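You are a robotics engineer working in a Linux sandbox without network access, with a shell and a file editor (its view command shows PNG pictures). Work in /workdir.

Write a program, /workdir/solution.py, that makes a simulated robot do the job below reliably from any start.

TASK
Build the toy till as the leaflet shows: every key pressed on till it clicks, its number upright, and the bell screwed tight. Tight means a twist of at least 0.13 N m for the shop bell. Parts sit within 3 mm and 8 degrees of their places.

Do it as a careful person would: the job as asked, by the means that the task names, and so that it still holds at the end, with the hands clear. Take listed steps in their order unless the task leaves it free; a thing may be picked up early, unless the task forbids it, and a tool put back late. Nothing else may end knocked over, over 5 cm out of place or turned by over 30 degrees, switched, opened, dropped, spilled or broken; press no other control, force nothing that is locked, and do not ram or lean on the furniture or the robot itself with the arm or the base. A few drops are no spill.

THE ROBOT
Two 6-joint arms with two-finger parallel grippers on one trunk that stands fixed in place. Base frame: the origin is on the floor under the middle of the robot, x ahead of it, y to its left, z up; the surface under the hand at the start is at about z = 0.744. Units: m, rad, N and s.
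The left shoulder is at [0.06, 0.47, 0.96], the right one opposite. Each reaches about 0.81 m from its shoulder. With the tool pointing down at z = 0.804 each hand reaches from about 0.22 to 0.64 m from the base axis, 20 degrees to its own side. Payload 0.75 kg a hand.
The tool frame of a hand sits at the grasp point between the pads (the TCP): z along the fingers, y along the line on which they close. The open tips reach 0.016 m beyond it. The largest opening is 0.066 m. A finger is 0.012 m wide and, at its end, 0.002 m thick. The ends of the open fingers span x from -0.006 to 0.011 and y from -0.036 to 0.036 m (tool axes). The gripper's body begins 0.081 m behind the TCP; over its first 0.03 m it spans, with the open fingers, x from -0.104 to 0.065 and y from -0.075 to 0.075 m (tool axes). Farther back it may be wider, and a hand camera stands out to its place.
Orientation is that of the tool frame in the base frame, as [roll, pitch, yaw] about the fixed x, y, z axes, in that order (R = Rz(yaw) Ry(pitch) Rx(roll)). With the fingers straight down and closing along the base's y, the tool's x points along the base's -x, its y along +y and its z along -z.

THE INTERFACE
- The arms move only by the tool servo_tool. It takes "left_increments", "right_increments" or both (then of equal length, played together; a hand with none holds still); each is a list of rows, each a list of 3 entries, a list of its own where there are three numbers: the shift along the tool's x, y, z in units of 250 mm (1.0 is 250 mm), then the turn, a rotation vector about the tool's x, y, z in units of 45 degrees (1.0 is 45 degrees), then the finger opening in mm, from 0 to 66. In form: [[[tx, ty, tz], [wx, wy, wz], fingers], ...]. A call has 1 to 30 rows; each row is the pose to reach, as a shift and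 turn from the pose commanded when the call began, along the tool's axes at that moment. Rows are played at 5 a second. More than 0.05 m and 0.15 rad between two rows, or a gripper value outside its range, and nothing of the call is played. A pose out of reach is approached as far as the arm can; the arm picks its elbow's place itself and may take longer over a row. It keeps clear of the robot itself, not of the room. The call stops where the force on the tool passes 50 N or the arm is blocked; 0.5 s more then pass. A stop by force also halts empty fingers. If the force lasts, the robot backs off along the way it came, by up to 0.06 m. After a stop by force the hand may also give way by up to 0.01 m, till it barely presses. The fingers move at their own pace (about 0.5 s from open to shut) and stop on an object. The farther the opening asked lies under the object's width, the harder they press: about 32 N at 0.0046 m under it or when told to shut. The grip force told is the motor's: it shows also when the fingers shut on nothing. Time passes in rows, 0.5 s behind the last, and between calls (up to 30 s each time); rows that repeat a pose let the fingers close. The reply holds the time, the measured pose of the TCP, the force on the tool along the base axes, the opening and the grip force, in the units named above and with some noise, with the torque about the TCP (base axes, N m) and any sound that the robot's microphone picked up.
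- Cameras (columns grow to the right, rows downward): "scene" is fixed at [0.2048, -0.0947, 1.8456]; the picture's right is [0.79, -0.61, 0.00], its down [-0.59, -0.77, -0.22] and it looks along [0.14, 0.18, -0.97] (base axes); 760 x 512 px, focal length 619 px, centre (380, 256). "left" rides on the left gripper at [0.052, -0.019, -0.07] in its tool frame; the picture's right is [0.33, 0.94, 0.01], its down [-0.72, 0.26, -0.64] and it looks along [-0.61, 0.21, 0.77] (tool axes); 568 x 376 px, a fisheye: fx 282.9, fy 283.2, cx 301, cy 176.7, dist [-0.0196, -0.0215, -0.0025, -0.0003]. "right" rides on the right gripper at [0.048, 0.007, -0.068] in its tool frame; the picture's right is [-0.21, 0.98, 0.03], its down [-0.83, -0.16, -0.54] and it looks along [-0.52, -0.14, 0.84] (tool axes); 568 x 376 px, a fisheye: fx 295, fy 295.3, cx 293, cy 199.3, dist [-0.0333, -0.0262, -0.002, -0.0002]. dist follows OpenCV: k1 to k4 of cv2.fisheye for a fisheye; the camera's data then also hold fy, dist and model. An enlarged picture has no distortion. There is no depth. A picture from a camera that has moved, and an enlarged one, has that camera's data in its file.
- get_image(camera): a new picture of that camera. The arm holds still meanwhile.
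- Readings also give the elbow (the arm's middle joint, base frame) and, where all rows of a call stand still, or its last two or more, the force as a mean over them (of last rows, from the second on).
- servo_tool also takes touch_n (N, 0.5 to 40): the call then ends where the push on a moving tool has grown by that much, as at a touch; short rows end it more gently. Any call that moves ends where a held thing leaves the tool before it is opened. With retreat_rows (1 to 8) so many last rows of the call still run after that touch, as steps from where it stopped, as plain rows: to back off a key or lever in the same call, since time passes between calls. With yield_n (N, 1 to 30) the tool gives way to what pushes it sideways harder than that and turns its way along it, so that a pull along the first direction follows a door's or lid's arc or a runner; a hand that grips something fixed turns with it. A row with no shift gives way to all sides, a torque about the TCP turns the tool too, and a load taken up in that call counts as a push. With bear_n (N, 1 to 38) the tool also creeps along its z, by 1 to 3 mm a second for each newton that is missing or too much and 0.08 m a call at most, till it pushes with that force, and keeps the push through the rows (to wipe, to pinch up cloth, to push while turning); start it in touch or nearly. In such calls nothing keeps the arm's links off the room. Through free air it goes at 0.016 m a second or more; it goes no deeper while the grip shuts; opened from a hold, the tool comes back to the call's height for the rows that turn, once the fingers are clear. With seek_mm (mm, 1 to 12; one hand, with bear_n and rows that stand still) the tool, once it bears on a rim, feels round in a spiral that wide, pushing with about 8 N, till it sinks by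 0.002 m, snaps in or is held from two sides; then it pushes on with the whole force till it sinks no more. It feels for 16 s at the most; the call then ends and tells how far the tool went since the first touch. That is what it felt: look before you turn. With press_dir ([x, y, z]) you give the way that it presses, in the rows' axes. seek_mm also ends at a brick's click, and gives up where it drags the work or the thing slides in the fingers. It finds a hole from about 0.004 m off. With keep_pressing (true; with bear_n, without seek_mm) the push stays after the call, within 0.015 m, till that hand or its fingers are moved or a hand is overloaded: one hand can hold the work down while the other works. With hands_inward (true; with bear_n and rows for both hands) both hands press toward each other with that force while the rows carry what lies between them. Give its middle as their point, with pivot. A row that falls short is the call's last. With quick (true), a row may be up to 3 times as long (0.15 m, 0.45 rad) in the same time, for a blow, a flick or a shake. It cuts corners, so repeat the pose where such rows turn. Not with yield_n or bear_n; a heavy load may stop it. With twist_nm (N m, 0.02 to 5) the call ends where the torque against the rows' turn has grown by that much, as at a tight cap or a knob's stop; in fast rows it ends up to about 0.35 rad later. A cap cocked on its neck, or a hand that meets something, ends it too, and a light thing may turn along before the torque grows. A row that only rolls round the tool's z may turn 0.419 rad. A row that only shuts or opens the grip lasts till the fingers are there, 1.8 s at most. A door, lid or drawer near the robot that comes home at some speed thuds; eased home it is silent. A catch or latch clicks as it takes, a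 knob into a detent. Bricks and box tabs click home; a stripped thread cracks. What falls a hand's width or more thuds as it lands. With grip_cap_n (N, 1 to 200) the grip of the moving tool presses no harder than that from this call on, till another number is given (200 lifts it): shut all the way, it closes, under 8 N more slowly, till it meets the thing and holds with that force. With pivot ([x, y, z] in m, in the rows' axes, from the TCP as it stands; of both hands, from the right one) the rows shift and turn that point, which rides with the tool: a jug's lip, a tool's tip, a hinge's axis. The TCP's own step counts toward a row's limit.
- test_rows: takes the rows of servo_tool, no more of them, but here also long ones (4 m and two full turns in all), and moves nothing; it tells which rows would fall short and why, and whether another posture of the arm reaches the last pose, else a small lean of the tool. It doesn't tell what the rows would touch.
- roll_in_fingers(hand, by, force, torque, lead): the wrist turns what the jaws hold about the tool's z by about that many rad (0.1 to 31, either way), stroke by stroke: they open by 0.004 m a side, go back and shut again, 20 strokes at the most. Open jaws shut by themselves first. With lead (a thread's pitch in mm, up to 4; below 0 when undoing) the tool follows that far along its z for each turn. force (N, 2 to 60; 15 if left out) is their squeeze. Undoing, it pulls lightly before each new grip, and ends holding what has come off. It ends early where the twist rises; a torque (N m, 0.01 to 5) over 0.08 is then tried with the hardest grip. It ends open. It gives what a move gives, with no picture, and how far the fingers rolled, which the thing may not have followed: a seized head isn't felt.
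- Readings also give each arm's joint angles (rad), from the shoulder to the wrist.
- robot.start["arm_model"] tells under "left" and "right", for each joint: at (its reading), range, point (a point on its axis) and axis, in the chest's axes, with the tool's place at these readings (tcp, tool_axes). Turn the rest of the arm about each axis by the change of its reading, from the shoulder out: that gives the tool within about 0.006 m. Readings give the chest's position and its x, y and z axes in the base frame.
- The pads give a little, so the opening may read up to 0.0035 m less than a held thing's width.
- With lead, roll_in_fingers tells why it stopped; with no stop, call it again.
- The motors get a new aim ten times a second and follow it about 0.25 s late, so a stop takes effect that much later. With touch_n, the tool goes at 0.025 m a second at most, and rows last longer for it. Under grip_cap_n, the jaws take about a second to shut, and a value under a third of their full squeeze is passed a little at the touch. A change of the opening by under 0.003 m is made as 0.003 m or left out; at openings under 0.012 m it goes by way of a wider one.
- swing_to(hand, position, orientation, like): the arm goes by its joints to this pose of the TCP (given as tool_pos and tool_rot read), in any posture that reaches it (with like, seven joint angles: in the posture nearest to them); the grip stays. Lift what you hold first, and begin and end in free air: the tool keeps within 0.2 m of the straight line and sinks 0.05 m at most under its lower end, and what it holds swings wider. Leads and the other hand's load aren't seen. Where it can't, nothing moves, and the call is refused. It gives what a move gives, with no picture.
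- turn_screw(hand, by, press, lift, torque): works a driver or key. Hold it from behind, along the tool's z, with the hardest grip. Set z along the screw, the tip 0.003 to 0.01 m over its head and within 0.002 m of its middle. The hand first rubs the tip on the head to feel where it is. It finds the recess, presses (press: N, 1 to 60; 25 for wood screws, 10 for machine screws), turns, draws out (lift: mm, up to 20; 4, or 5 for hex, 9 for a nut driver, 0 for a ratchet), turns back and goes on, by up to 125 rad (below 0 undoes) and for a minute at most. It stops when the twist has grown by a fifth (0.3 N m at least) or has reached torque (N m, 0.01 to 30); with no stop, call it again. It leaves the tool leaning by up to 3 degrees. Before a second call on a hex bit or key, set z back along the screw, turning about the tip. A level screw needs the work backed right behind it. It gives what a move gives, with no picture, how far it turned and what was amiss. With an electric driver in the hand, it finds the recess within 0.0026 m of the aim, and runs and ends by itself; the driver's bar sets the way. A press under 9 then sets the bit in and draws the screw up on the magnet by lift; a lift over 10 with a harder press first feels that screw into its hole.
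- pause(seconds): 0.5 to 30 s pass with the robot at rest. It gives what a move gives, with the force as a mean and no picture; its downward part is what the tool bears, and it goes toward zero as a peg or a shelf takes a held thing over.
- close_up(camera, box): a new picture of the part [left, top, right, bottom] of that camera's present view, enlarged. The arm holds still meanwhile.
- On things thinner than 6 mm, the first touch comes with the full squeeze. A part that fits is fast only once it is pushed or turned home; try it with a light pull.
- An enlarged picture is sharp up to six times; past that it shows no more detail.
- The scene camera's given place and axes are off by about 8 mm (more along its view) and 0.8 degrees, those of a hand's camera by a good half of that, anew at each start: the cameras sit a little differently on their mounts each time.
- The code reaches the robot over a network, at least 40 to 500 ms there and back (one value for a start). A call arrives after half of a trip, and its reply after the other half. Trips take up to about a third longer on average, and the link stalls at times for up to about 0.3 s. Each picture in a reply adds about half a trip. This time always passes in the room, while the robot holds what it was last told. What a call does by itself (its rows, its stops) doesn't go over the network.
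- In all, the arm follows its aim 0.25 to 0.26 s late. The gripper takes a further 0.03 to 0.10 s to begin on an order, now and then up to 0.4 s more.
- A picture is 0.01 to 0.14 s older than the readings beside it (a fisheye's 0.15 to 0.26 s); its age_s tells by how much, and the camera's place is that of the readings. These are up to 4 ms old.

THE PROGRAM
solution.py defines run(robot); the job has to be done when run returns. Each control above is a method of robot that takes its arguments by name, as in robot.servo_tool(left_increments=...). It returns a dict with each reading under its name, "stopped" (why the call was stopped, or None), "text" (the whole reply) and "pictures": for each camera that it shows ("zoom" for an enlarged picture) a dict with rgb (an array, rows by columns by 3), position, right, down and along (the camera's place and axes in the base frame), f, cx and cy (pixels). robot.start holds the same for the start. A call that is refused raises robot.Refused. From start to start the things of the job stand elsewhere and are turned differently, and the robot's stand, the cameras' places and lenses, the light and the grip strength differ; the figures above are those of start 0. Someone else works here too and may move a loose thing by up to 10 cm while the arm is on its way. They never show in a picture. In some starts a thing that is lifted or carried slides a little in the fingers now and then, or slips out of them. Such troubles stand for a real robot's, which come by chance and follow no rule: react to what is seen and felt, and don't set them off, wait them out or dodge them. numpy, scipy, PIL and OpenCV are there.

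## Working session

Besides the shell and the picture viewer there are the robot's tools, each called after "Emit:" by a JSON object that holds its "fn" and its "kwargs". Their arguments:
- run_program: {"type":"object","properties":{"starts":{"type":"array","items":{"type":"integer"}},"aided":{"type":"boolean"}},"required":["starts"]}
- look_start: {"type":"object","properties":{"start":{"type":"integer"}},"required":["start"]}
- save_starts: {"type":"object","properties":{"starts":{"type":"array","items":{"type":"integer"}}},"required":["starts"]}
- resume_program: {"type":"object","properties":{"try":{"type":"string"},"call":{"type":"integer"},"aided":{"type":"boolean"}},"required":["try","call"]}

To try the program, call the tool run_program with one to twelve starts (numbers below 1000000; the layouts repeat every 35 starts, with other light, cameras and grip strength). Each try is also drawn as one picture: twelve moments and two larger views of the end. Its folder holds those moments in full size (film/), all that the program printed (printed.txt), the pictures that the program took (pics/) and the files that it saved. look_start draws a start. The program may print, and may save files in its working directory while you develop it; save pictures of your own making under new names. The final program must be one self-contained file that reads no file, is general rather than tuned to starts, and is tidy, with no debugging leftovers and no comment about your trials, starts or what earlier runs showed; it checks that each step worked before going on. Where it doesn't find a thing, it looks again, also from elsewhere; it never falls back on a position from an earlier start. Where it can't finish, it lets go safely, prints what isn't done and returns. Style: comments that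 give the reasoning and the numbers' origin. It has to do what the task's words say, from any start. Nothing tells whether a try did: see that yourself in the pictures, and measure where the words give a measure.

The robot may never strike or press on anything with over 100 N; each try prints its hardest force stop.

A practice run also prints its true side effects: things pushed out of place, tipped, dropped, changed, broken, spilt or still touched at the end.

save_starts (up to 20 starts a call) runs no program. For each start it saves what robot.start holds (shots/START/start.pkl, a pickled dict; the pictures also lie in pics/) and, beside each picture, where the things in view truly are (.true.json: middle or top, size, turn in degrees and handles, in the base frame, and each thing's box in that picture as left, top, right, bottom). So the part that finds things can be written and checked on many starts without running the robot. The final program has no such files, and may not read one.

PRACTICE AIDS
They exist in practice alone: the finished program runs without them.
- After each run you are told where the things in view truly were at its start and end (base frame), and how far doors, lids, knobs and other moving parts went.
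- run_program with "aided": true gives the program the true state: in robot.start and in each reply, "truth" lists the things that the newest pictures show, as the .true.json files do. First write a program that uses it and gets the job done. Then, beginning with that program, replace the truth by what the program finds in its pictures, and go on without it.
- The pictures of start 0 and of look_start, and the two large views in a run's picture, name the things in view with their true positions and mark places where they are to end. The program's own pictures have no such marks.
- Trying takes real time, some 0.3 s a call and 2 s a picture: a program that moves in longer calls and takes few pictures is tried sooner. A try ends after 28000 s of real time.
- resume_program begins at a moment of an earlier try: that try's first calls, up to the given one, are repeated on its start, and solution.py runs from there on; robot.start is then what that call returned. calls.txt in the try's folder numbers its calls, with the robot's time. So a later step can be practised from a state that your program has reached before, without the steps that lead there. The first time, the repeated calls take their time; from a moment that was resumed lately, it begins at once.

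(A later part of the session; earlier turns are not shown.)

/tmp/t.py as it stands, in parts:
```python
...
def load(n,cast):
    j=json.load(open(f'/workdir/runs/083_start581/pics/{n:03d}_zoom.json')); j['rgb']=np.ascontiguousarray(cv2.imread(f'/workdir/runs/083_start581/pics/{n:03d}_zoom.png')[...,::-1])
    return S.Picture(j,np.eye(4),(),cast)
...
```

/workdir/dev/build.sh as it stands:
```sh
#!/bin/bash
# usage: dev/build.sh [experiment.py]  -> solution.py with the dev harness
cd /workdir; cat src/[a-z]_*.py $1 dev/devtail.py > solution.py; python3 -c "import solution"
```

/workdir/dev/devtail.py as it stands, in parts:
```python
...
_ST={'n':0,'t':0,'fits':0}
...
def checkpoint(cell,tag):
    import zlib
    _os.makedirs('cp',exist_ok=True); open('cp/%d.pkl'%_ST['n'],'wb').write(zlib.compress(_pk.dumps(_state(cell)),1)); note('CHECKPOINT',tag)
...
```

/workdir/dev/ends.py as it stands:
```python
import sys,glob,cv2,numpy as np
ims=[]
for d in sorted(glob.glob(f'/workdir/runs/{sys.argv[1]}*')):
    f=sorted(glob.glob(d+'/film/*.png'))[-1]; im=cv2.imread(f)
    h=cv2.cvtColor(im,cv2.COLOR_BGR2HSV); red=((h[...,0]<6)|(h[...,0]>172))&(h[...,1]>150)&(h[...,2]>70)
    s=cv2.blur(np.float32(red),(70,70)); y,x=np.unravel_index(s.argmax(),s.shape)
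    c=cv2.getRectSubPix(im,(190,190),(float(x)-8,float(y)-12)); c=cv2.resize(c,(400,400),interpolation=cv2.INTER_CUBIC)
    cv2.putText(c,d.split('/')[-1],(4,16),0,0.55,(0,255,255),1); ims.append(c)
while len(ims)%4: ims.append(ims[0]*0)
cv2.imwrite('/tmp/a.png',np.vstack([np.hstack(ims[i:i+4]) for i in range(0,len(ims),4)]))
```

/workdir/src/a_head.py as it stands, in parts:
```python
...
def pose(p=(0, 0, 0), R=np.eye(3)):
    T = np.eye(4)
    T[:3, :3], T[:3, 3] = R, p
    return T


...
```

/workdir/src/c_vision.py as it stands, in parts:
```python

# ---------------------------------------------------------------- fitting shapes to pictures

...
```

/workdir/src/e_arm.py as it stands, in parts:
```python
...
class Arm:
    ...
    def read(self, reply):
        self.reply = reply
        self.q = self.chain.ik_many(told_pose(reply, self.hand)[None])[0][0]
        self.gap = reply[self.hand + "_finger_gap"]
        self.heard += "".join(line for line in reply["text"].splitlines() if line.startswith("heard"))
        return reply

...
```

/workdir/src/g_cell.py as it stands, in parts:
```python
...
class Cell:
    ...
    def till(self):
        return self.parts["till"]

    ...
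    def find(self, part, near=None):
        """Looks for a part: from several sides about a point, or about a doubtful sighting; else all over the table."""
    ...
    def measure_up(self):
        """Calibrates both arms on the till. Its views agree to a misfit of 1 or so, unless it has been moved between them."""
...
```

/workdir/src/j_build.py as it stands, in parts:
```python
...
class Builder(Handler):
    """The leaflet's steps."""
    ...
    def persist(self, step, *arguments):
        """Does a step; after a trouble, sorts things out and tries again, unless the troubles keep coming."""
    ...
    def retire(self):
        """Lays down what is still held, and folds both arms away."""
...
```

Emit:
{"fn": "run_program", "kwargs": {"starts": [714,594,595,596,597,598]}}

```text
start 714: the program ran to its end; ended at 1677 s after 971 calls; force stops 0; side effects: none; picture: runs/088_start714/film.png
truly, at the start (base frame, m): till body middle [0.554, -0.013, 0.779], turned -83.0 degrees; cash insert middle [0.523, 0.238, 0.757], turned 171.0 degrees; display post middle [0.457, -0.386, 0.773], turned -26.0 degrees; price display middle [0.327, -0.317, 0.76], turned -118.0 degrees; paper roll middle [0.391, -0.076, 0.756], turned -48.0 degrees; gold play coin middle [0.387, -0.221, 0.761], turned 90.0 degrees; silver play coin middle [0.392, -0.314, 0.759], turned 93.0 degrees; brown play coin middle [0.39, -0.268, 0.757], turned 93.0 degrees; number five key middle [0.248, 0.411, 0.748], turned -16.0 degrees; number seven key middle [0.352, 0.032, 0.748], turned -22.0 degrees; number two key middle [0.366, 0.339, 0.748], turned -4.0 degrees; number nine key middle [0.29, 0.232, 0.748], turned -76.0 degrees; number one key middle [0.421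, 0.028, 0.748], turned -35.0 degrees; number zero key middle [0.536, 0.124, 0.748], turned 61.0 degrees; number eight key middle [0.268, 0.112, 0.748], turned -140.0 degrees; number three key middle [0.459, 0.447, 0.748], turned 145.0 degrees
truly, at the end (base frame, m): till body middle [0.371, -0.026, 0.779], turned -167.0 degrees; cash insert middle [0.364, 0.008, 0.763], turned -167.0 degrees; display post middle [0.43, -0.073, 0.823], turned 13.0 degrees; price display middle [0.43, -0.073, 0.863], turned -167.0 degrees; paper roll middle [0.308, -0.094, 0.809], turned -167.0 degrees; gold play coin middle [0.293, -0.041, 0.807], turned -167.0 degrees; silver play coin middle [0.287, -0.012, 0.805], turned -167.0 degrees; brown play coin middle [0.28, 0.017, 0.802], turned -166.0 degrees; number five key middle [0.412, 0.006, 0.797], turned -167.0 degrees; number seven key middle [0.454, -0.021, 0.797], turned -166.0 degrees; number two key middle [0.404, 0.04, 0.797], turned -167.0 degrees; number nine key middle [0.385, -0.037, 0.797], turned -167.0 degrees; number one key middle [0.438, 0.048, 0.797], turned -167.0 degrees; number zero key middle [0.333, 0.024, 0.797], turned -167.0 degrees; number eight key middle [0.42, -0.029, 0.797], turned -167.0 degrees; number three key middle [0.369, 0.032, 0.797], turned -167.0 degrees
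bell: tightened with 0.22 N m
The till is built.

start 594: the program ran to its end; ended at 1671 s after 910 calls; force stops 0; side effects: none; picture: runs/088_start594/film.png
truly, at the start (base frame, m): till body middle [0.5, 0.023, 0.777], turned -83.0 degrees; cash insert middle [0.563, 0.293, 0.757], turned -27.0 degrees; display post middle [0.364, -0.015, 0.772], turned 43.0 degrees; price display middle [0.548, -0.277, 0.76], turned 173.0 degrees; paper roll middle [0.286, -0.096, 0.756], turned 134.0 degrees; gold play coin middle [0.351, -0.265, 0.76], turned 98.0 degrees; silver play coin middle [0.339, -0.178, 0.758], turned 98.0 degrees; brown play coin middle [0.345, -0.223, 0.757], turned 94.0 degrees; number five key middle [0.346, 0.274, 0.748], turned 163.0 degrees; number seven key middle [0.325, 0.114, 0.748], turned -9.0 degrees; number two key middle [0.361, 0.493, 0.748], turned -28.0 degrees; number nine key middle [0.433, 0.191, 0.748], turned 59.0 degrees; number one key middle [0.319, 0.192, 0.748], turned 125.0 degrees; number zero key middle [0.425, 0.322, 0.748], turned 16.0 degrees; number eight key middle [0.323, 0.343, 0.748], turned 94.0 degrees; number three key middle [0.479, 0.542, 0.748], turned 11.0 degrees
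truly, at the end (base frame, m): till body middle [0.36, 0.018, 0.777], turned -167.0 degrees; cash insert middle [0.354, 0.05, 0.762], turned -167.0 degrees; display post middle [0.417, -0.026, 0.819], turned 13.0 degrees; price display middle [0.417, -0.026, 0.857], turned -167.0 degrees; paper roll middle [0.301, -0.045, 0.806], turned 13.0 degrees; gold play coin middle [0.288, 0.006, 0.803], turned -168.0 degrees; silver play coin middle [0.281, 0.032, 0.802], turned -167.0 degrees; brown play coin middle [0.274, 0.06, 0.8], turned 13.0 degrees; number five key middle [0.399, 0.048, 0.795], turned -167.0 degrees; number seven key middle [0.44, 0.023, 0.795], turned -167.0 degrees; number two key middle [0.392, 0.081, 0.795], turned -167.0 degrees; number nine key middle [0.374, 0.008, 0.795], turned -167.0 degrees; number one key middle [0.424, 0.089, 0.795], turned -167.0 degrees; number zero key middle [0.325, 0.066, 0.795], turned -167.0 degrees; number eight key middle [0.407, 0.016, 0.795], turned -167.0 degrees; number three key middle [0.359, 0.074, 0.795], turned -167.0 degrees
bell: tightened with 0.24 N m
The till is built.

start 595: the program ran to its end; ended at 1436 s after 1014 calls; force stops 0; side effects: none; picture: runs/088_start595/film.png
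truly, at the start (base frame, m): till body middle [0.477, -0.036, 0.783], turned -96.0 degrees; cash insert middle [0.574, 0.24, 0.761], turned 91.0 degrees; display post middle [0.369, -0.244, 0.777], turned -176.0 degrees; price display middle [0.609, -0.28, 0.764], turned 108.0 degrees; paper roll middle [0.424, -0.354, 0.76], turned -29.0 degrees; gold play coin middle [0.287, -0.262, 0.765], turned 78.0 degrees; silver play coin middle [0.306, -0.171, 0.763], turned 78.0 degrees; brown play coin middle [0.296, -0.217, 0.761], turned 78.0 degrees; number five key middle [0.258, 0.12, 0.752], turned -4.0 degrees; number seven key middle [0.455, 0.439, 0.752], turned -7.0 degrees; number two key middle [0.307, -0.091, 0.752], turned -172.0 degrees; number nine key middle [0.463, 0.124, 0.752], turned 106.0 degrees; number one key middle [0.343, 0.463, 0.752], turned -174.0 degrees; number zero key middle [0.267, 0.08, 0.752], turned 30.0 degrees; number eight key middle [0.536, 0.121, 0.752], turned -18.0 degrees; number three key middle [0.327, 0.374, 0.752], turned -28.0 degrees
truly, at the end (base frame, m): till body middle [0.368, 0.017, 0.783], turned -166.0 degrees; cash insert middle [0.361, 0.051, 0.767], turned -166.0 degrees; display post middle [0.429, -0.029, 0.828], turned -166.0 degrees; price display middle [0.429, -0.03, 0.868], turned -166.0 degrees; paper roll middle [0.306, -0.051, 0.814], turned 14.0 degrees; gold play coin middle [0.29, 0.002, 0.811], turned -167.0 degrees; silver play coin middle [0.284, 0.031, 0.809], turned -166.0 degrees; brown play coin middle [0.276, 0.06, 0.807], turned -166.0 degrees; number five key middle [0.41, 0.05, 0.802], turned -166.0 degrees; number seven key middle [0.453, 0.024, 0.802], turned -166.0 degrees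; number two key middle [0.401, 0.085, 0.802], turned -166.0 degrees; number nine key middle [0.383, 0.006, 0.802], turned -166.0 degrees; number one key middle [0.436, 0.093, 0.802], turned -166.0 degrees; number zero key middle [0.329, 0.067, 0.802], turned -166.0 degrees; number eight key middle [0.418, 0.015, 0.802], turned -167.0 degrees; number three key middle [0.366, 0.076, 0.802], turned -166.0 degrees
bell: tightened with 0.26 N m
The till is built.

start 596: the program ran to its end; ended at 1210 s after 957 calls; force stops 0; side effects: none; picture: runs/088_start596/film.png
truly, at the start (base frame, m): till body middle [0.565, 0.109, 0.775], turned -170.0 degrees; cash insert middle [0.584, 0.413, 0.753], turned -159.0 degrees; display post middle [0.339, -0.085, 0.769], turned 96.0 degrees; price display middle [0.528, -0.362, 0.756], turned 131.0 degrees; paper roll middle [0.327, -0.015, 0.751], turned 154.0 degrees; gold play coin middle [0.437, -0.164, 0.757], turned 94.0 degrees; silver play coin middle [0.444, -0.261, 0.755], turned 92.0 degrees; brown play coin middle [0.441, -0.214, 0.752], turned 94.0 degrees; number five key middle [0.402, 0.359, 0.743], turned 97.0 degrees; number seven key middle [0.387, 0.533, 0.743], turned 54.0 degrees; number two key middle [0.37, 0.008, 0.743], turned -155.0 degrees; number nine key middle [0.309, 0.097, 0.743], turned 161.0 degrees; number one key middle [0.331, 0.175, 0.743], turned 84.0 degrees; number zero key middle [0.423, 0.449, 0.743], turned 77.0 degrees; number eight key middle [0.303, 0.474, 0.743], turned 105.0 degrees; number three key middle [0.467, 0.293, 0.743], turned -143.0 degrees
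truly, at the end (base frame, m): till body middle [0.421, -0.006, 0.775], turned -166.0 degrees; cash insert middle [0.413, 0.029, 0.759], turned -166.0 degrees; display post middle [0.484, -0.054, 0.822], turned -76.0 degrees; price display middle [0.484, -0.054, 0.863], turned -166.0 degrees; paper roll middle [0.355, -0.078, 0.807], turned 14.0 degrees; gold play coin middle [0.339, -0.022, 0.804], turned -166.0 degrees; silver play coin middle [0.333, 0.009, 0.802], turned -166.0 degrees; brown play coin middle [0.325, 0.038, 0.8], turned -167.0 degrees; number five key middle [0.464, 0.028, 0.795], turned -167.0 degrees; number seven key middle [0.509, 0.0, 0.795], turned -167.0 degrees; number two key middle [0.455, 0.064, 0.795], turned -166.0 degrees; number nine key middle [0.436, -0.017, 0.795], turned -167.0 degrees; number one key middle [0.491, 0.073, 0.795], turned -166.0 degrees; number zero key middle [0.381, 0.046, 0.795], turned -166.0 degrees; number eight key middle [0.473, -0.008, 0.795], turned -166.0 degrees; number three key middle [0.419, 0.055, 0.795], turned -166.0 degrees
bell: tightened with 0.26 N m
The till is built.

start 597: the program ran to its end; ended at 1273 s after 1016 calls; force stops 0; side effects: none; picture: runs/088_start597/film.png
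truly, at the start (base frame, m): till body middle [0.563, -0.127, 0.779], turned -86.0 degrees; cash insert middle [0.504, 0.263, 0.758], turned 102.0 degrees; display post middle [0.415, -0.239, 0.773], turned -122.0 degrees; price display middle [0.717, -0.39, 0.761], turned 54.0 degrees; paper roll middle [0.335, -0.489, 0.757], turned -114.0 degrees; gold play coin middle [0.394, -0.377, 0.761], turned 116.0 degrees; silver play coin middle [0.434, -0.46, 0.76], turned -64.0 degrees; brown play coin middle [0.415, -0.42, 0.758], turned 115.0 degrees; number five key middle [0.298, -0.195, 0.748], turned 163.0 degrees; number seven key middle [0.356, 0.227, 0.748], turned 23.0 degrees; number two key middle [0.386, 0.062, 0.748], turned -111.0 degrees; number nine key middle [0.31, 0.299, 0.748], turned -142.0 degrees; number one key middle [0.289, 0.243, 0.748], turned -20.0 degrees; number zero key middle [0.259, 0.148, 0.748], turned -103.0 degrees; number eight key middle [0.5, 0.038, 0.748], turned -32.0 degrees; number three key middle [0.575, 0.026, 0.748], turned 3.0 degrees
truly, at the end (base frame, m): till body middle [0.372, -0.004, 0.779], turned -166.0 degrees; cash insert middle [0.365, 0.03, 0.764], turned -166.0 degrees; display post middle [0.432, -0.05, 0.824], turned 14.0 degrees; price display middle [0.432, -0.051, 0.863], turned -166.0 degrees; paper roll middle [0.309, -0.073, 0.81], turned 14.0 degrees; gold play coin middle [0.296, -0.019, 0.807], turned 13.0 degrees; silver play coin middle [0.288, 0.009, 0.805], turned -166.0 degrees; brown play coin middle [0.281, 0.038, 0.803], turned 14.0 degrees; number five key middle [0.413, 0.028, 0.798], turned -166.0 degrees; number seven key middle [0.456, 0.002, 0.798], turned -166.0 degrees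; number two key middle [0.405, 0.063, 0.798], turned -166.0 degrees; number nine key middle [0.387, -0.015, 0.798], turned -166.0 degrees; number one key middle [0.439, 0.071, 0.798], turned -166.0 degrees; number zero key middle [0.334, 0.045, 0.798], turned -166.0 degrees; number eight key middle [0.422, -0.006, 0.798], turned -166.0 degrees; number three key middle [0.37, 0.054, 0.798], turned -166.0 degrees
something lies where the key 0 was to be set down
bell: tightened with 0.26 N m
The till is built.

start 598: the program ran to its end; ended at 1435 s after 1021 calls; force stops 0; side effects: none; picture: runs/088_start598/film.png
truly, at the start (base frame, m): till body middle [0.505, -0.094, 0.786], turned 174.0 degrees; cash insert middle [0.537, 0.28, 0.762], turned 3.0 degrees; display post middle [0.52, -0.525, 0.78], turned -148.0 degrees; price display middle [0.473, -0.431, 0.766], turned -23.0 degrees; paper roll middle [0.256, -0.153, 0.761], turned 152.0 degrees; gold play coin middle [0.265, -0.504, 0.766], turned 84.0 degrees; silver play coin middle [0.274, -0.403, 0.764], turned 85.0 degrees; brown play coin middle [0.27, -0.455, 0.762], turned -96.0 degrees; number five key middle [0.264, 0.102, 0.752], turned -89.0 degrees; number seven key middle [0.343, 0.079, 0.752], turned 64.0 degrees; number two key middle [0.39, 0.202, 0.752], turned 112.0 degrees; number nine key middle [0.334, 0.239, 0.752], turned -32.0 degrees; number one key middle [0.394, 0.037, 0.752], turned -90.0 degrees; number zero key middle [0.454, 0.046, 0.752], turned -166.0 degrees; number eight key middle [0.396, 0.332, 0.752], turned 23.0 degrees; number three key middle [0.402, 0.092, 0.752], turned 28.0 degrees
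truly, at the end (base frame, m): till body middle [0.383, 0.011, 0.786], turned -167.0 degrees; cash insert middle [0.376, 0.048, 0.769], turned -167.0 degrees; display post middle [0.449, -0.039, 0.835], turned -167.0 degrees; price display middle [0.449, -0.039, 0.878], turned -167.0 degrees; paper roll middle [0.315, -0.062, 0.819], turned 13.0 degrees; gold play coin middle [0.3, -0.004, 0.816], turned 13.0 degrees; silver play coin middle [0.291, 0.026, 0.814], turned -167.0 degrees; brown play coin middle [0.284, 0.058, 0.812], turned 13.0 degrees; number five key middle [0.428, 0.046, 0.806], turned -167.0 degrees; number seven key middle [0.475, 0.017, 0.806], turned -167.0 degrees; number two key middle [0.419, 0.084, 0.806], turned -166.0 degrees; number nine key middle [0.4, 0.0, 0.806], turned -166.0 degrees; number one key middle [0.457, 0.093, 0.806], turned -166.0 degrees; number zero key middle [0.342, 0.066, 0.806], turned -167.0 degrees; number eight key middle [0.437, 0.009, 0.806], turned -166.0 degrees; number three key middle [0.382, 0.075, 0.806], turned -167.0 degrees
bell: tightened with 0.20 N m
The till is built.
```

```bash
cd /workdir && python3 dev/ends.py 088_
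```

```text
(no output)
```

View /tmp/a.png

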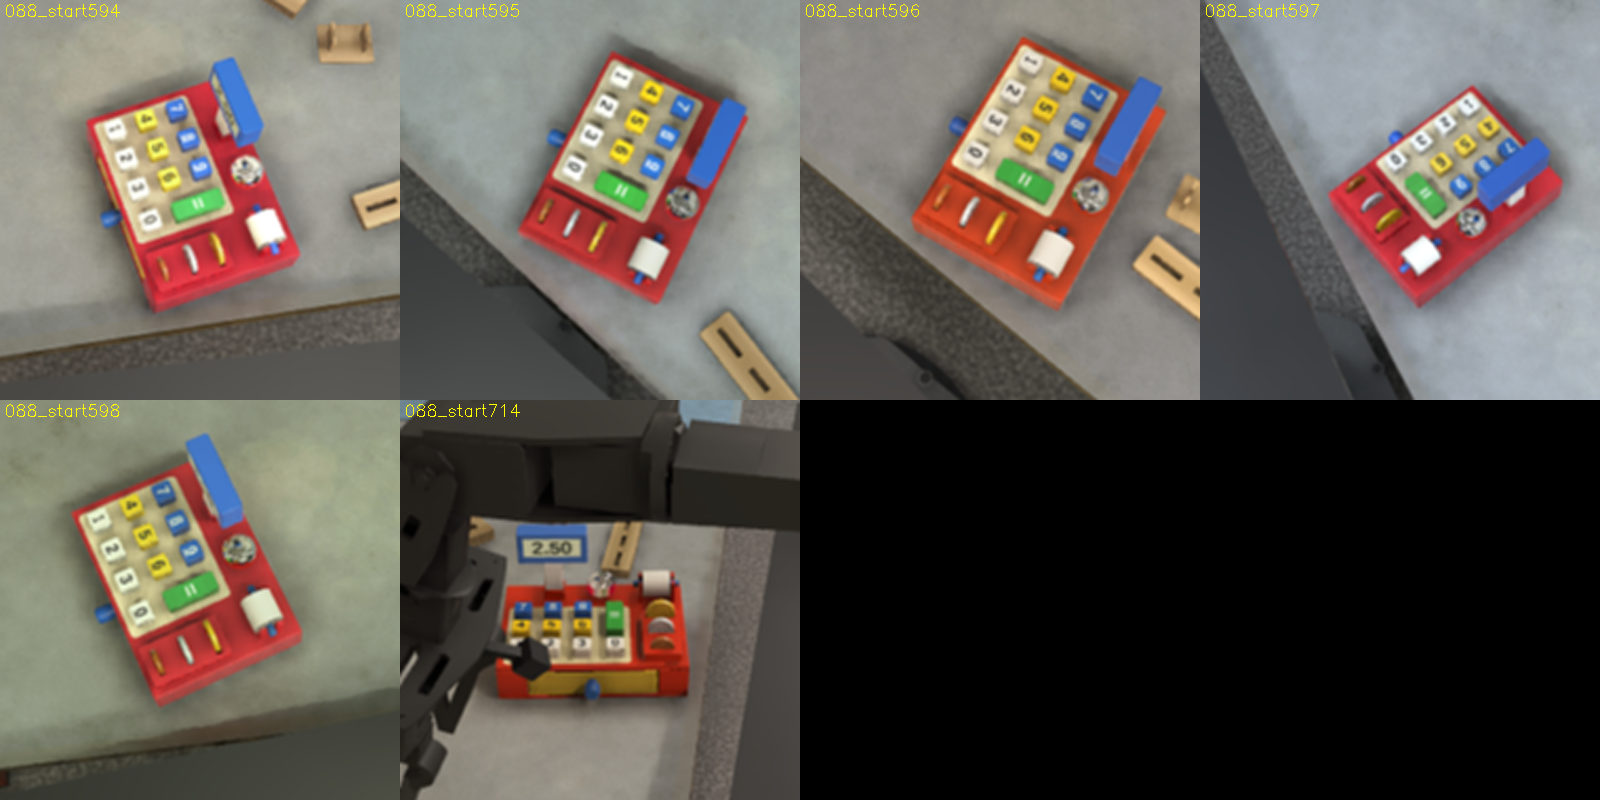

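```bash
cd /workdir && cat > /tmp/x.py <<'E'

def run(robot):
    import pickle
    now, st = robot.start, pickle.load(open('/workdir/shots/714/start.pkl', 'rb'))
    robot.start = st
    _ST['start'] = {**st, 'pictures': {c: {**{k: v for k, v in p.items() if k != 'rgb'}, 'shape': p['rgb'].shape} for c, p in st['pictures'].items()}}
    c = Builder(robot)
    [a.read(now) for a in c.arms.values()]
    c.measure_up()
    for n in ("drawer", "bell", "7", "8", "9", "4"):
        p = c.parts[n]
        p.pose, p.on, p.score, p.clicked = c.till.pose @ p.place, c.till, 1.0, True
    k = c.parts["5"]
    k.pose, k.score = c.till.pose @ k.place, 1.0
    c.persist(c.survey)
    c.site, c.route = c.till.pose, [c.till.pose]
    checkpoint(c, "ready")
    c.find(k, k.pose[:3, 3])
    print("found", k.score)
    c.persist(c.fit, k)
    print("key 5 fitted", k.clicked)
    c.retire()
E
dev/build.sh /tmp/x.py && echo built
```

```text
built
```

Emit:
{"fn": "resume_program", "kwargs": {"try": "086_start714", "call": 722}}

```text
start 714: the program ran to its end; ended at 1642 s after 229 calls; force stops 0; side effects: none; picture: runs/089_start714/film.png
truly, at the start (base frame, m): till body middle [0.554, -0.013, 0.779], turned -83.0 degrees; cash insert middle [0.523, 0.238, 0.757], turned 171.0 degrees; display post middle [0.457, -0.386, 0.773], turned -26.0 degrees; price display middle [0.327, -0.317, 0.76], turned -118.0 degrees; paper roll middle [0.391, -0.076, 0.756], turned -48.0 degrees; gold play coin middle [0.387, -0.221, 0.761], turned 90.0 degrees; silver play coin middle [0.392, -0.314, 0.759], turned 93.0 degrees; brown play coin middle [0.39, -0.268, 0.757], turned 93.0 degrees; number five key middle [0.248, 0.411, 0.748], turned -16.0 degrees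; number seven key middle [0.352, 0.032, 0.748], turned -22.0 degrees; number two key middle [0.366, 0.339, 0.748], turned -4.0 degrees; number nine key middle [0.29, 0.232, 0.748], turned -76.0 degrees; number one key middle [0.421, 0.028, 0.748], turned -35.0 degrees; number zero key middle [0.536, 0.124, 0.748], turned 61.0 degrees; number eight key middle [0.268, 0.112, 0.748], turned -140.0 degrees; number three key middle [0.459, 0.447, 0.748], turned 145.0 degrees
truly, at the end (base frame, m): till body middle [0.371, -0.026, 0.779], turned -167.0 degrees; cash insert middle [0.364, 0.008, 0.763], turned -167.0 degrees; display post middle [0.457, -0.386, 0.773], turned -26.0 degrees; price display middle [0.327, -0.317, 0.76], turned -118.0 degrees; paper roll middle [0.409, -0.574, 0.756], turned 180.0 degrees; gold play coin middle [0.387, -0.221, 0.761], turned 90.0 degrees; silver play coin middle [0.392, -0.314, 0.759], turned 93.0 degrees; brown play coin middle [0.39, -0.268, 0.757], turned 93.0 degrees; number five key middle [0.413, 0.006, 0.797], turned -167.0 degrees; number seven key middle [0.455, -0.021, 0.797], turned -167.0 degrees; number two key middle [0.366, 0.339, 0.748], turned -4.0 degrees; number nine key middle [0.386, -0.037, 0.797], turned -167.0 degrees; number one key middle [0.254, 0.209, 0.748], turned 30.0 degrees; number zero key middle [0.411, 0.501, 0.748], turned 120.0 degrees; number eight key middle [0.42, -0.029, 0.797], turned -167.0 degrees; number three key middle [0.459, 0.447, 0.748], turned 145.0 degrees
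found 0.60245859375
key 5 fitted True
real 363 s, cpu 42 s, 207 MB
```

```bash
cd /workdir && cp old/final_087.py solution.py; d=$(ls -d runs/*_start714 | tail -1); echo $d; sed -n '/CHECKPOINT ready/,$p' $d/notes.txt | grep -v "judge\|see_till\|steer" | cut -c1-170 | tail -70
```

```text
runs/089_start714
#149 1481s CHECKPOINT ready
#154 1492s identify [0.44 0.01 0.8] 0.03 5 0.56
#155 1492s identify [0.44 0.01 0.8] 0.03 5 0.55
#156 1492s identify [0.44 0.01 0.81] 0.03 5 0.51
#163 1512s identify [0.44 0.01 0.8] 0.03 5 0.6
#163 1512s find 5 0.6 <434.8 12.4 800.5 y104.3 t90.8>
#163 1512s plan 5 left 1.1 9.9 <428.7 10.7 812.2 y12.5 t165.8> <380.0 162.0 752.2 y-60.0 t90.0>
#163 1512s plan 5 right 0.93 9.1 <434.9 12.1 813.8 y-167.5 t165.8> <422.0 -498.0 752.2 y120.0 t90.0>
#166 1526s see_again 5 0.33 [-1.7 -2.7 2.9 -6.6 -31.2 -34.5]
#169 1532s grip 5 19.9 20.7 32.3
#171 1534s see_held 5 0.88 19.9 [1.8 -0.34 -3.2 -0.01 -0.61 0.72]
#175 1541s see_held 5 1 19.9 [0.05 0.02 -0.01 -0.02 -0.54 1.7]
#176 1541s set_down 0
#177 1544s down [-1.2 -0.38 -0.25]
#181 1551s plan 5 right 1.1 6.5 <431.9 -492.3 758.9 y-150.0 t135.0> <380.0 162.0 749.3 y150.0 t0.0>
#184 1557s see_again 5 0.63 [0.58 0 -2 0 23.8 0]
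#188 1564s grip 5 19.9 20.7 33.4
#190 1567s see_held 5 0.94 19.9 [-0.38 -0.21 -1.1 -0.01 0.47 1.9]
#193 1574s see_held 5 1 19.9 [0.02 -0 -0.01 0 0.52 -2.1]
#194 1574s set_down 0
#195 1578s down [1.5 -0.73 0.92]
#199 1586s plan 5 left 0.1 1.2 <379.2 160.6 762.5 y60.0 t172.5> None
#204 1596s see_again 5 0.96 [-1.1 -0.7 0 0 0 1.6e+03]
#204 1596s plan 5 left 0.06 1.2 <382.7 161.3 762.5 y151.7 t172.5> None
#206 1601s see_again 5 0.93 [0.01 -0 0 0 0 4.5]
#209 1606s grip 5 19.8 20.7 32.7
#211 1609s see_held 5 1 19.8 [-0.6 0.13 0.22 0.01 0.19 -0.55]
#211 1609s CHECKPOINT held 5
#214 1613s see_held 5 1 19.8 [0.1 0.02 -0.16 0.01 0.2 0.38]
#219 1624s slide_in 5 2 <0.4 0.1 1.3 y-0.0 t0.0>
#220 1628s   REPLY servo_tool [heard: snap]
#220 1628s slide_in 5 10 <-0.0 0.1 0.1 y-0.0 t0.1>
#226 1634s proud 5 0.98 <-0.0 0.3 -0.7 y0.6 t0.1>
```

```bash
cd /workdir && cmp solution.py old/final_087.py && echo clean-final; ls -d runs/*_start{599,600,601,602,603} 2>&1 | head
```

```text
clean-final
ls: cannot access 'runs/*_start599': No such file or directory
ls: cannot access 'runs/*_start600': No such file or directory
ls: cannot access 'runs/*_start601': No such file or directory
ls: cannot access 'runs/*_start602': No such file or directory
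ls: cannot access 'runs/*_start603': No such file or directory
```

Emit:
{"fn": "run_program", "kwargs": {"starts": [599,600,601,602,603]}}

```text
start 599: the program ran to its end; ended at 1371 s after 1047 calls; force stops 0; side effects: none; picture: runs/090_start599/film.png
truly, at the start (base frame, m): till body middle [0.564, -0.039, 0.778], turned 164.0 degrees; cash insert middle [0.587, 0.266, 0.756], turned -179.0 degrees; display post middle [0.653, -0.263, 0.772], turned -56.0 degrees; price display middle [0.365, -0.101, 0.759], turned -147.0 degrees; paper roll middle [0.592, -0.379, 0.755], turned 14.0 degrees; gold play coin middle [0.348, -0.289, 0.76], turned 122.0 degrees; silver play coin middle [0.398, -0.37, 0.758], turned 123.0 degrees; brown play coin middle [0.374, -0.33, 0.756], turned -57.0 degrees; number five key middle [0.406, 0.148, 0.746], turned 79.0 degrees; number seven key middle [0.63, 0.12, 0.746], turned 8.0 degrees; number two key middle [0.407, 0.321, 0.746], turned -28.0 degrees; number nine key middle [0.29, 0.031, 0.746], turned 111.0 degrees; number one key middle [0.467, 0.106, 0.746], turned -82.0 degrees; number zero key middle [0.354, 0.128, 0.746], turned 137.0 degrees; number eight key middle [0.398, 0.225, 0.746], turned 13.0 degrees; number three key middle [0.388, 0.27, 0.746], turned -32.0 degrees
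truly, at the end (base frame, m): till body middle [0.39, 0.004, 0.778], turned -164.0 degrees; cash insert middle [0.381, 0.039, 0.762], turned -164.0 degrees; display post middle [0.454, -0.041, 0.824], turned 16.0 degrees; price display middle [0.454, -0.04, 0.864], turned -164.0 degrees; paper roll middle [0.329, -0.067, 0.809], turned 16.0 degrees; gold play coin middle [0.312, -0.014, 0.806], turned -164.0 degrees; silver play coin middle [0.304, 0.015, 0.804], turned 16.0 degrees; brown play coin middle [0.295, 0.045, 0.802], turned -165.0 degrees; number five key middle [0.431, 0.039, 0.797], turned -164.0 degrees; number seven key middle [0.476, 0.014, 0.797], turned -165.0 degrees; number two key middle [0.421, 0.074, 0.797], turned -164.0 degrees; number nine key middle [0.406, -0.006, 0.797], turned -164.0 degrees; number one key middle [0.456, 0.084, 0.797], turned -164.0 degrees; number zero key middle [0.349, 0.054, 0.797], turned -164.0 degrees; number eight key middle [0.441, 0.004, 0.797], turned -164.0 degrees; number three key middle [0.386, 0.064, 0.797], turned -164.0 degrees
something lies where the key 5 was to be set down
bell: tightened with 0.22 N m
The till is built.

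start 600: the program ran to its end; ended at 2018 s after 1385 calls; force stops 0; side effects: none; picture: runs/090_start600/film.png
truly, at the start (base frame, m): till body middle [0.562, 0.036, 0.785], turned -48.0 degrees; cash insert middle [0.566, 0.351, 0.764], turned -80.0 degrees; display post middle [0.576, -0.25, 0.779], turned -151.0 degrees; price display middle [0.442, -0.053, 0.767], turned 107.0 degrees; paper roll middle [0.723, -0.319, 0.763], turned -23.0 degrees; gold play coin middle [0.352, -0.28, 0.768], turned 100.0 degrees; silver play coin middle [0.337, -0.192, 0.766], turned 100.0 degrees; brown play coin middle [0.344, -0.237, 0.764], turned 100.0 degrees; number five key middle [0.331, 0.084, 0.755], turned 76.0 degrees; number seven key middle [0.315, 0.469, 0.755], turned -173.0 degrees; number two key middle [0.37, -0.072, 0.755], turned -180.0 degrees; number nine key middle [0.31, 0.05, 0.755], turned 118.0 degrees; number one key middle [0.312, 0.308, 0.755], turned -173.0 degrees; number zero key middle [0.374, 0.177, 0.755], turned -171.0 degrees; number eight key middle [0.458, 0.33, 0.755], turned 70.0 degrees; number three key middle [0.544, 0.216, 0.755], turned 61.0 degrees
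truly, at the end (base frame, m): till body middle [0.4, 0.002, 0.785], turned -168.0 degrees; cash insert middle [0.394, 0.035, 0.77], turned -168.0 degrees; display post middle [0.457, -0.045, 0.828], turned -168.0 degrees; price display middle [0.457, -0.044, 0.866], turned -168.0 degrees; paper roll middle [0.339, -0.062, 0.814], turned 12.0 degrees; gold play coin middle [0.326, -0.011, 0.812], turned -168.0 degrees; silver play coin middle [0.32, 0.017, 0.81], turned -169.0 degrees; brown play coin middle [0.314, 0.045, 0.808], turned -168.0 degrees; number five key middle [0.441, 0.032, 0.803], turned -168.0 degrees; number seven key middle [0.482, 0.006, 0.803], turned -167.0 degrees; number two key middle [0.434, 0.065, 0.803], turned -168.0 degrees; number nine key middle [0.414, -0.009, 0.803], turned -167.0 degrees; number one key middle [0.467, 0.073, 0.803], turned -168.0 degrees; number zero key middle [0.365, 0.051, 0.803], turned -168.0 degrees; number eight key middle [0.448, -0.002, 0.803], turned -168.0 degrees; number three key middle [0.4, 0.058, 0.803], turned -168.0 degrees
the till is not seen where it was
the left arm was stopped: stopped in row 7 (left hand): the held thing left the tool; the commanded pose is now the measured one
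bell: tightened with 0.28 N m
no hand can take the key 2 from where it lies
The till is built.

start 601: the program ran to its end; ended at 1267 s after 988 calls; force stops 0; side effects: none; picture: runs/090_start601/film.png
truly, at the start (base frame, m): till body middle [0.531, -0.026, 0.784], turned -101.0 degrees; cash insert middle [0.48, 0.3, 0.76], turned 79.0 degrees; display post middle [0.393, -0.022, 0.777], turned 171.0 degrees; price display middle [0.455, -0.372, 0.763], turned -150.0 degrees; paper roll middle [0.271, -0.238, 0.759], turned -160.0 degrees; gold play coin middle [0.388, -0.291, 0.764], turned -121.0 degrees; silver play coin middle [0.341, -0.379, 0.762], turned 62.0 degrees; brown play coin middle [0.364, -0.336, 0.76], turned 64.0 degrees; number five key middle [0.363, 0.343, 0.75], turned 10.0 degrees; number seven key middle [0.634, 0.213, 0.75], turned -93.0 degrees; number two key middle [0.342, 0.198, 0.75], turned 34.0 degrees; number nine key middle [0.31, 0.131, 0.75], turned 102.0 degrees; number one key middle [0.285, 0.324, 0.75], turned -118.0 degrees; number zero key middle [0.346, 0.007, 0.75], turned -123.0 degrees; number eight key middle [0.337, 0.522, 0.75], turned -149.0 degrees; number three key middle [0.512, 0.149, 0.75], turned -161.0 degrees
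truly, at the end (base frame, m): till body middle [0.374, -0.01, 0.784], turned -167.0 degrees; cash insert middle [0.366, 0.027, 0.766], turned -167.0 degrees; display post middle [0.439, -0.061, 0.832], turned 103.0 degrees; price display middle [0.438, -0.061, 0.875], turned -167.0 degrees; paper roll middle [0.305, -0.084, 0.817], turned 13.0 degrees; gold play coin middle [0.289, -0.025, 0.814], turned 13.0 degrees; silver play coin middle [0.282, 0.006, 0.812], turned -167.0 degrees; brown play coin middle [0.275, 0.038, 0.809], turned -167.0 degrees; number five key middle [0.419, 0.025, 0.804], turned -167.0 degrees; number seven key middle [0.465, -0.004, 0.804], turned -167.0 degrees; number two key middle [0.41, 0.063, 0.804], turned -167.0 degrees; number nine key middle [0.39, -0.021, 0.804], turned -167.0 degrees; number one key middle [0.447, 0.071, 0.804], turned -167.0 degrees; number zero key middle [0.333, 0.044, 0.804], turned -167.0 degrees; number eight key middle [0.428, -0.013, 0.804], turned -167.0 degrees; number three key middle [0.372, 0.054, 0.804], turned -167.0 degrees
something lies where the key total was to be set down
the right hand can't reach that far
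bell: tightened with 0.24 N m
The till is built.

start 602: the program ran to its end; ended at 1145 s after 890 calls; force stops 0; side effects: none; picture: runs/090_start602/film.png
truly, at the start (base frame, m): till body middle [0.498, 0.041, 0.778], turned 178.0 degrees; cash insert middle [0.578, 0.44, 0.755], turned -87.0 degrees; display post middle [0.432, -0.214, 0.772], turned -69.0 degrees; price display middle [0.585, -0.302, 0.758], turned 103.0 degrees; paper roll middle [0.483, -0.267, 0.753], turned 7.0 degrees; gold play coin middle [0.292, -0.255, 0.759], turned -113.0 degrees; silver play coin middle [0.332, -0.162, 0.757], turned 70.0 degrees; brown play coin middle [0.312, -0.21, 0.754], turned 67.0 degrees; number five key middle [0.63, 0.179, 0.744], turned 75.0 degrees; number seven key middle [0.427, 0.371, 0.744], turned 149.0 degrees; number two key middle [0.315, 0.417, 0.744], turned -77.0 degrees; number nine key middle [0.346, 0.189, 0.744], turned -68.0 degrees; number one key middle [0.298, 0.145, 0.744], turned 126.0 degrees; number zero key middle [0.321, 0.365, 0.744], turned -115.0 degrees; number eight key middle [0.342, 0.293, 0.744], turned 17.0 degrees; number three key middle [0.426, 0.496, 0.744], turned -35.0 degrees
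truly, at the end (base frame, m): till body middle [0.382, -0.006, 0.778], turned -164.0 degrees; cash insert middle [0.372, 0.031, 0.761], turned -164.0 degrees; display post middle [0.449, -0.054, 0.827], turned -74.0 degrees; price display middle [0.449, -0.054, 0.87], turned -164.0 degrees; paper roll middle [0.316, -0.083, 0.812], turned 16.0 degrees; gold play coin middle [0.296, -0.025, 0.809], turned 16.0 degrees; silver play coin middle [0.29, 0.006, 0.806], turned -164.0 degrees; brown play coin middle [0.28, 0.037, 0.804], turned -165.0 degrees; number five key middle [0.425, 0.031, 0.799], turned -164.0 degrees; number seven key middle [0.473, 0.005, 0.799], turned -164.0 degrees; number two key middle [0.415, 0.069, 0.799], turned -164.0 degrees; number nine key middle [0.399, -0.017, 0.799], turned -164.0 degrees; number one key middle [0.452, 0.079, 0.799], turned -164.0 degrees; number zero key middle [0.338, 0.047, 0.799], turned -164.0 degrees; number eight key middle [0.436, -0.006, 0.799], turned -164.0 degrees; number three key middle [0.377, 0.058, 0.799], turned -164.0 degrees
bell: tightened with 0.22 N m
The till is built.

start 603: the program ran to its end; ended at 1381 s after 1067 calls; force stops 0; side effects: none; picture: runs/090_start603/film.png
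truly, at the start (base frame, m): till body middle [0.598, -0.096, 0.783], turned -69.0 degrees; cash insert middle [0.577, 0.301, 0.76], turned -165.0 degrees; display post middle [0.38, -0.157, 0.777], turned 24.0 degrees; price display middle [0.328, -0.277, 0.763], turned 108.0 degrees; paper roll middle [0.612, -0.407, 0.758], turned 0.0 degrees; gold play coin middle [0.42, -0.418, 0.764], turned -76.0 degrees; silver play coin middle [0.395, -0.32, 0.762], turned -76.0 degrees; brown play coin middle [0.408, -0.37, 0.76], turned 104.0 degrees; number five key middle [0.308, 0.069, 0.75], turned 85.0 degrees; number seven key middle [0.466, 0.205, 0.75], turned -82.0 degrees; number two key middle [0.428, 0.007, 0.75], turned -4.0 degrees; number nine key middle [0.322, 0.167, 0.75], turned -89.0 degrees; number one key middle [0.394, 0.069, 0.75], turned 62.0 degrees; number zero key middle [0.46, 0.312, 0.75], turned 95.0 degrees; number eight key middle [0.478, 0.099, 0.75], turned -157.0 degrees; number three key middle [0.437, -0.074, 0.75], turned 16.0 degrees
truly, at the end (base frame, m): till body middle [0.411, -0.022, 0.783], turned -151.0 degrees; cash insert middle [0.392, 0.011, 0.766], turned -151.0 degrees; display post middle [0.487, -0.054, 0.832], turned -61.0 degrees; price display middle [0.488, -0.054, 0.875], turned -151.0 degrees; paper roll middle [0.365, -0.111, 0.817], turned 29.0 degrees; gold play coin middle [0.333, -0.059, 0.814], turned 28.0 degrees; silver play coin middle [0.319, -0.031, 0.811], turned -151.0 degrees; brown play coin middle [0.302, -0.004, 0.809], turned -151.0 degrees; number five key middle [0.445, 0.023, 0.803], turned -151.0 degrees; number seven key middle [0.497, 0.008, 0.803], turned -151.0 degrees; number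 two key middle [0.426, 0.057, 0.803], turned -151.0 degrees; number nine key middle [0.429, -0.029, 0.803], turned -151.0 degrees; number one key middle [0.46, 0.076, 0.803], turned -151.0 degrees; number zero key middle [0.356, 0.019, 0.803], turned -151.0 degrees; number eight key middle [0.463, -0.011, 0.803], turned -151.0 degrees; number three key middle [0.392, 0.039, 0.803], turned -151.0 degrees
bell: tightened with 0.26 N m
The till is built.
```

```bash
cd /workdir && p=$(ls -d runs/*_start603 | tail -1 | cut -c6-9) && python3 dev/ends.py $p
```

```text
(no output)
```

View /tmp/a.png

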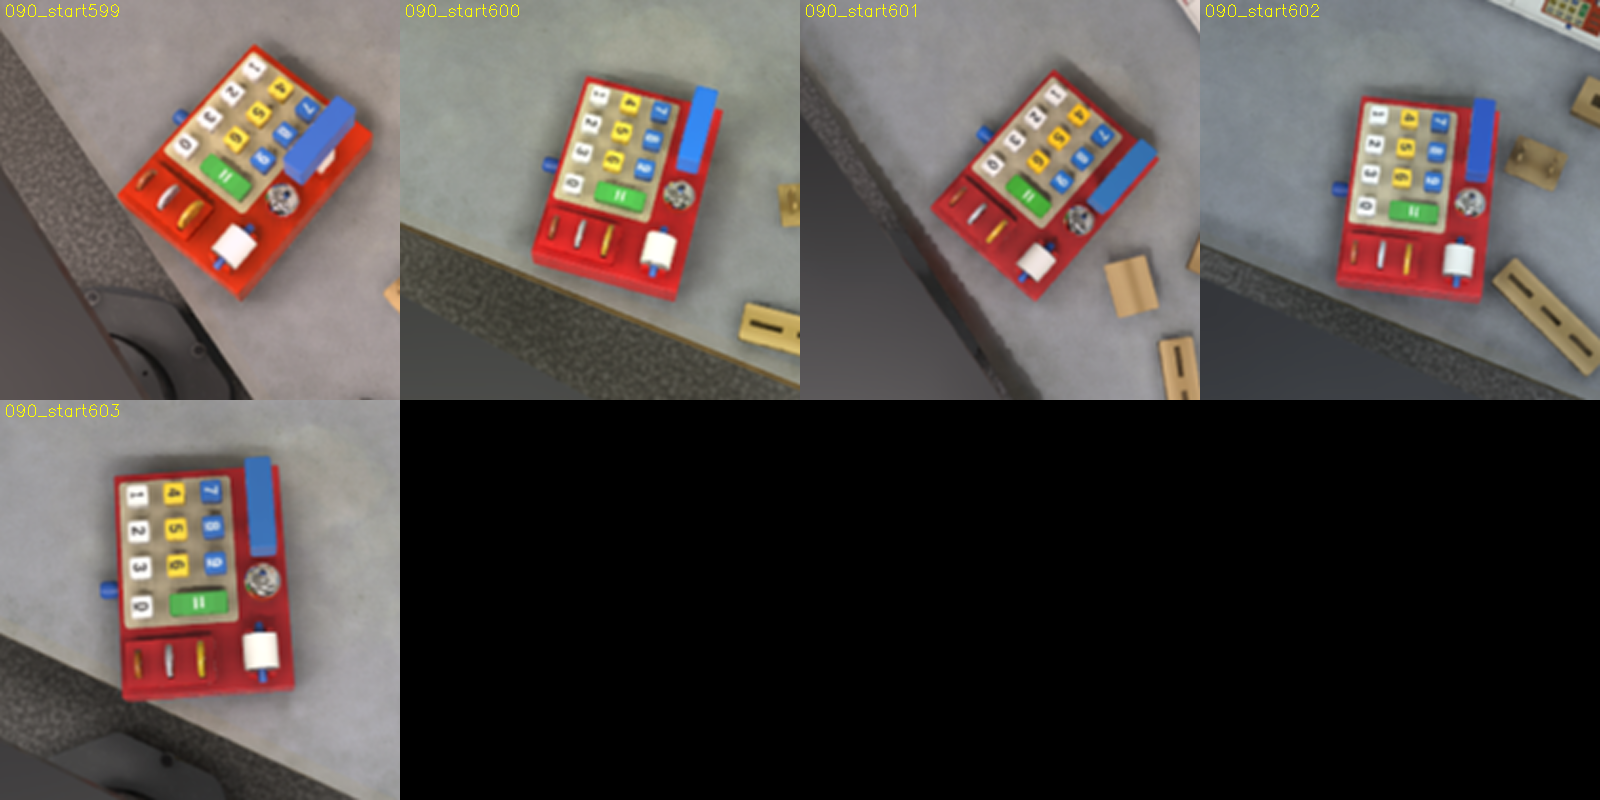

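```bash
cd /workdir && cmp solution.py runs/090_start603/solution.py && cmp solution.py runs/088_start594/solution.py && echo "same as tested"; grep -nE "note\(|checkpoint\(|open\(|pickle|truth|imwrite|_tb\." solution.py; grep -nE "^(import|from) " solution.py; ls -d runs/*_start{594,595,596,597,598}
```

```text
same as tested
15:import itertools
17:import cv2
18:import numpy as np
19:from scipy.spatial import ConvexHull
20:from scipy.spatial.transform import Rotation
runs/088_start594
runs/088_start595
runs/088_start596
runs/088_start597
runs/088_start598
```

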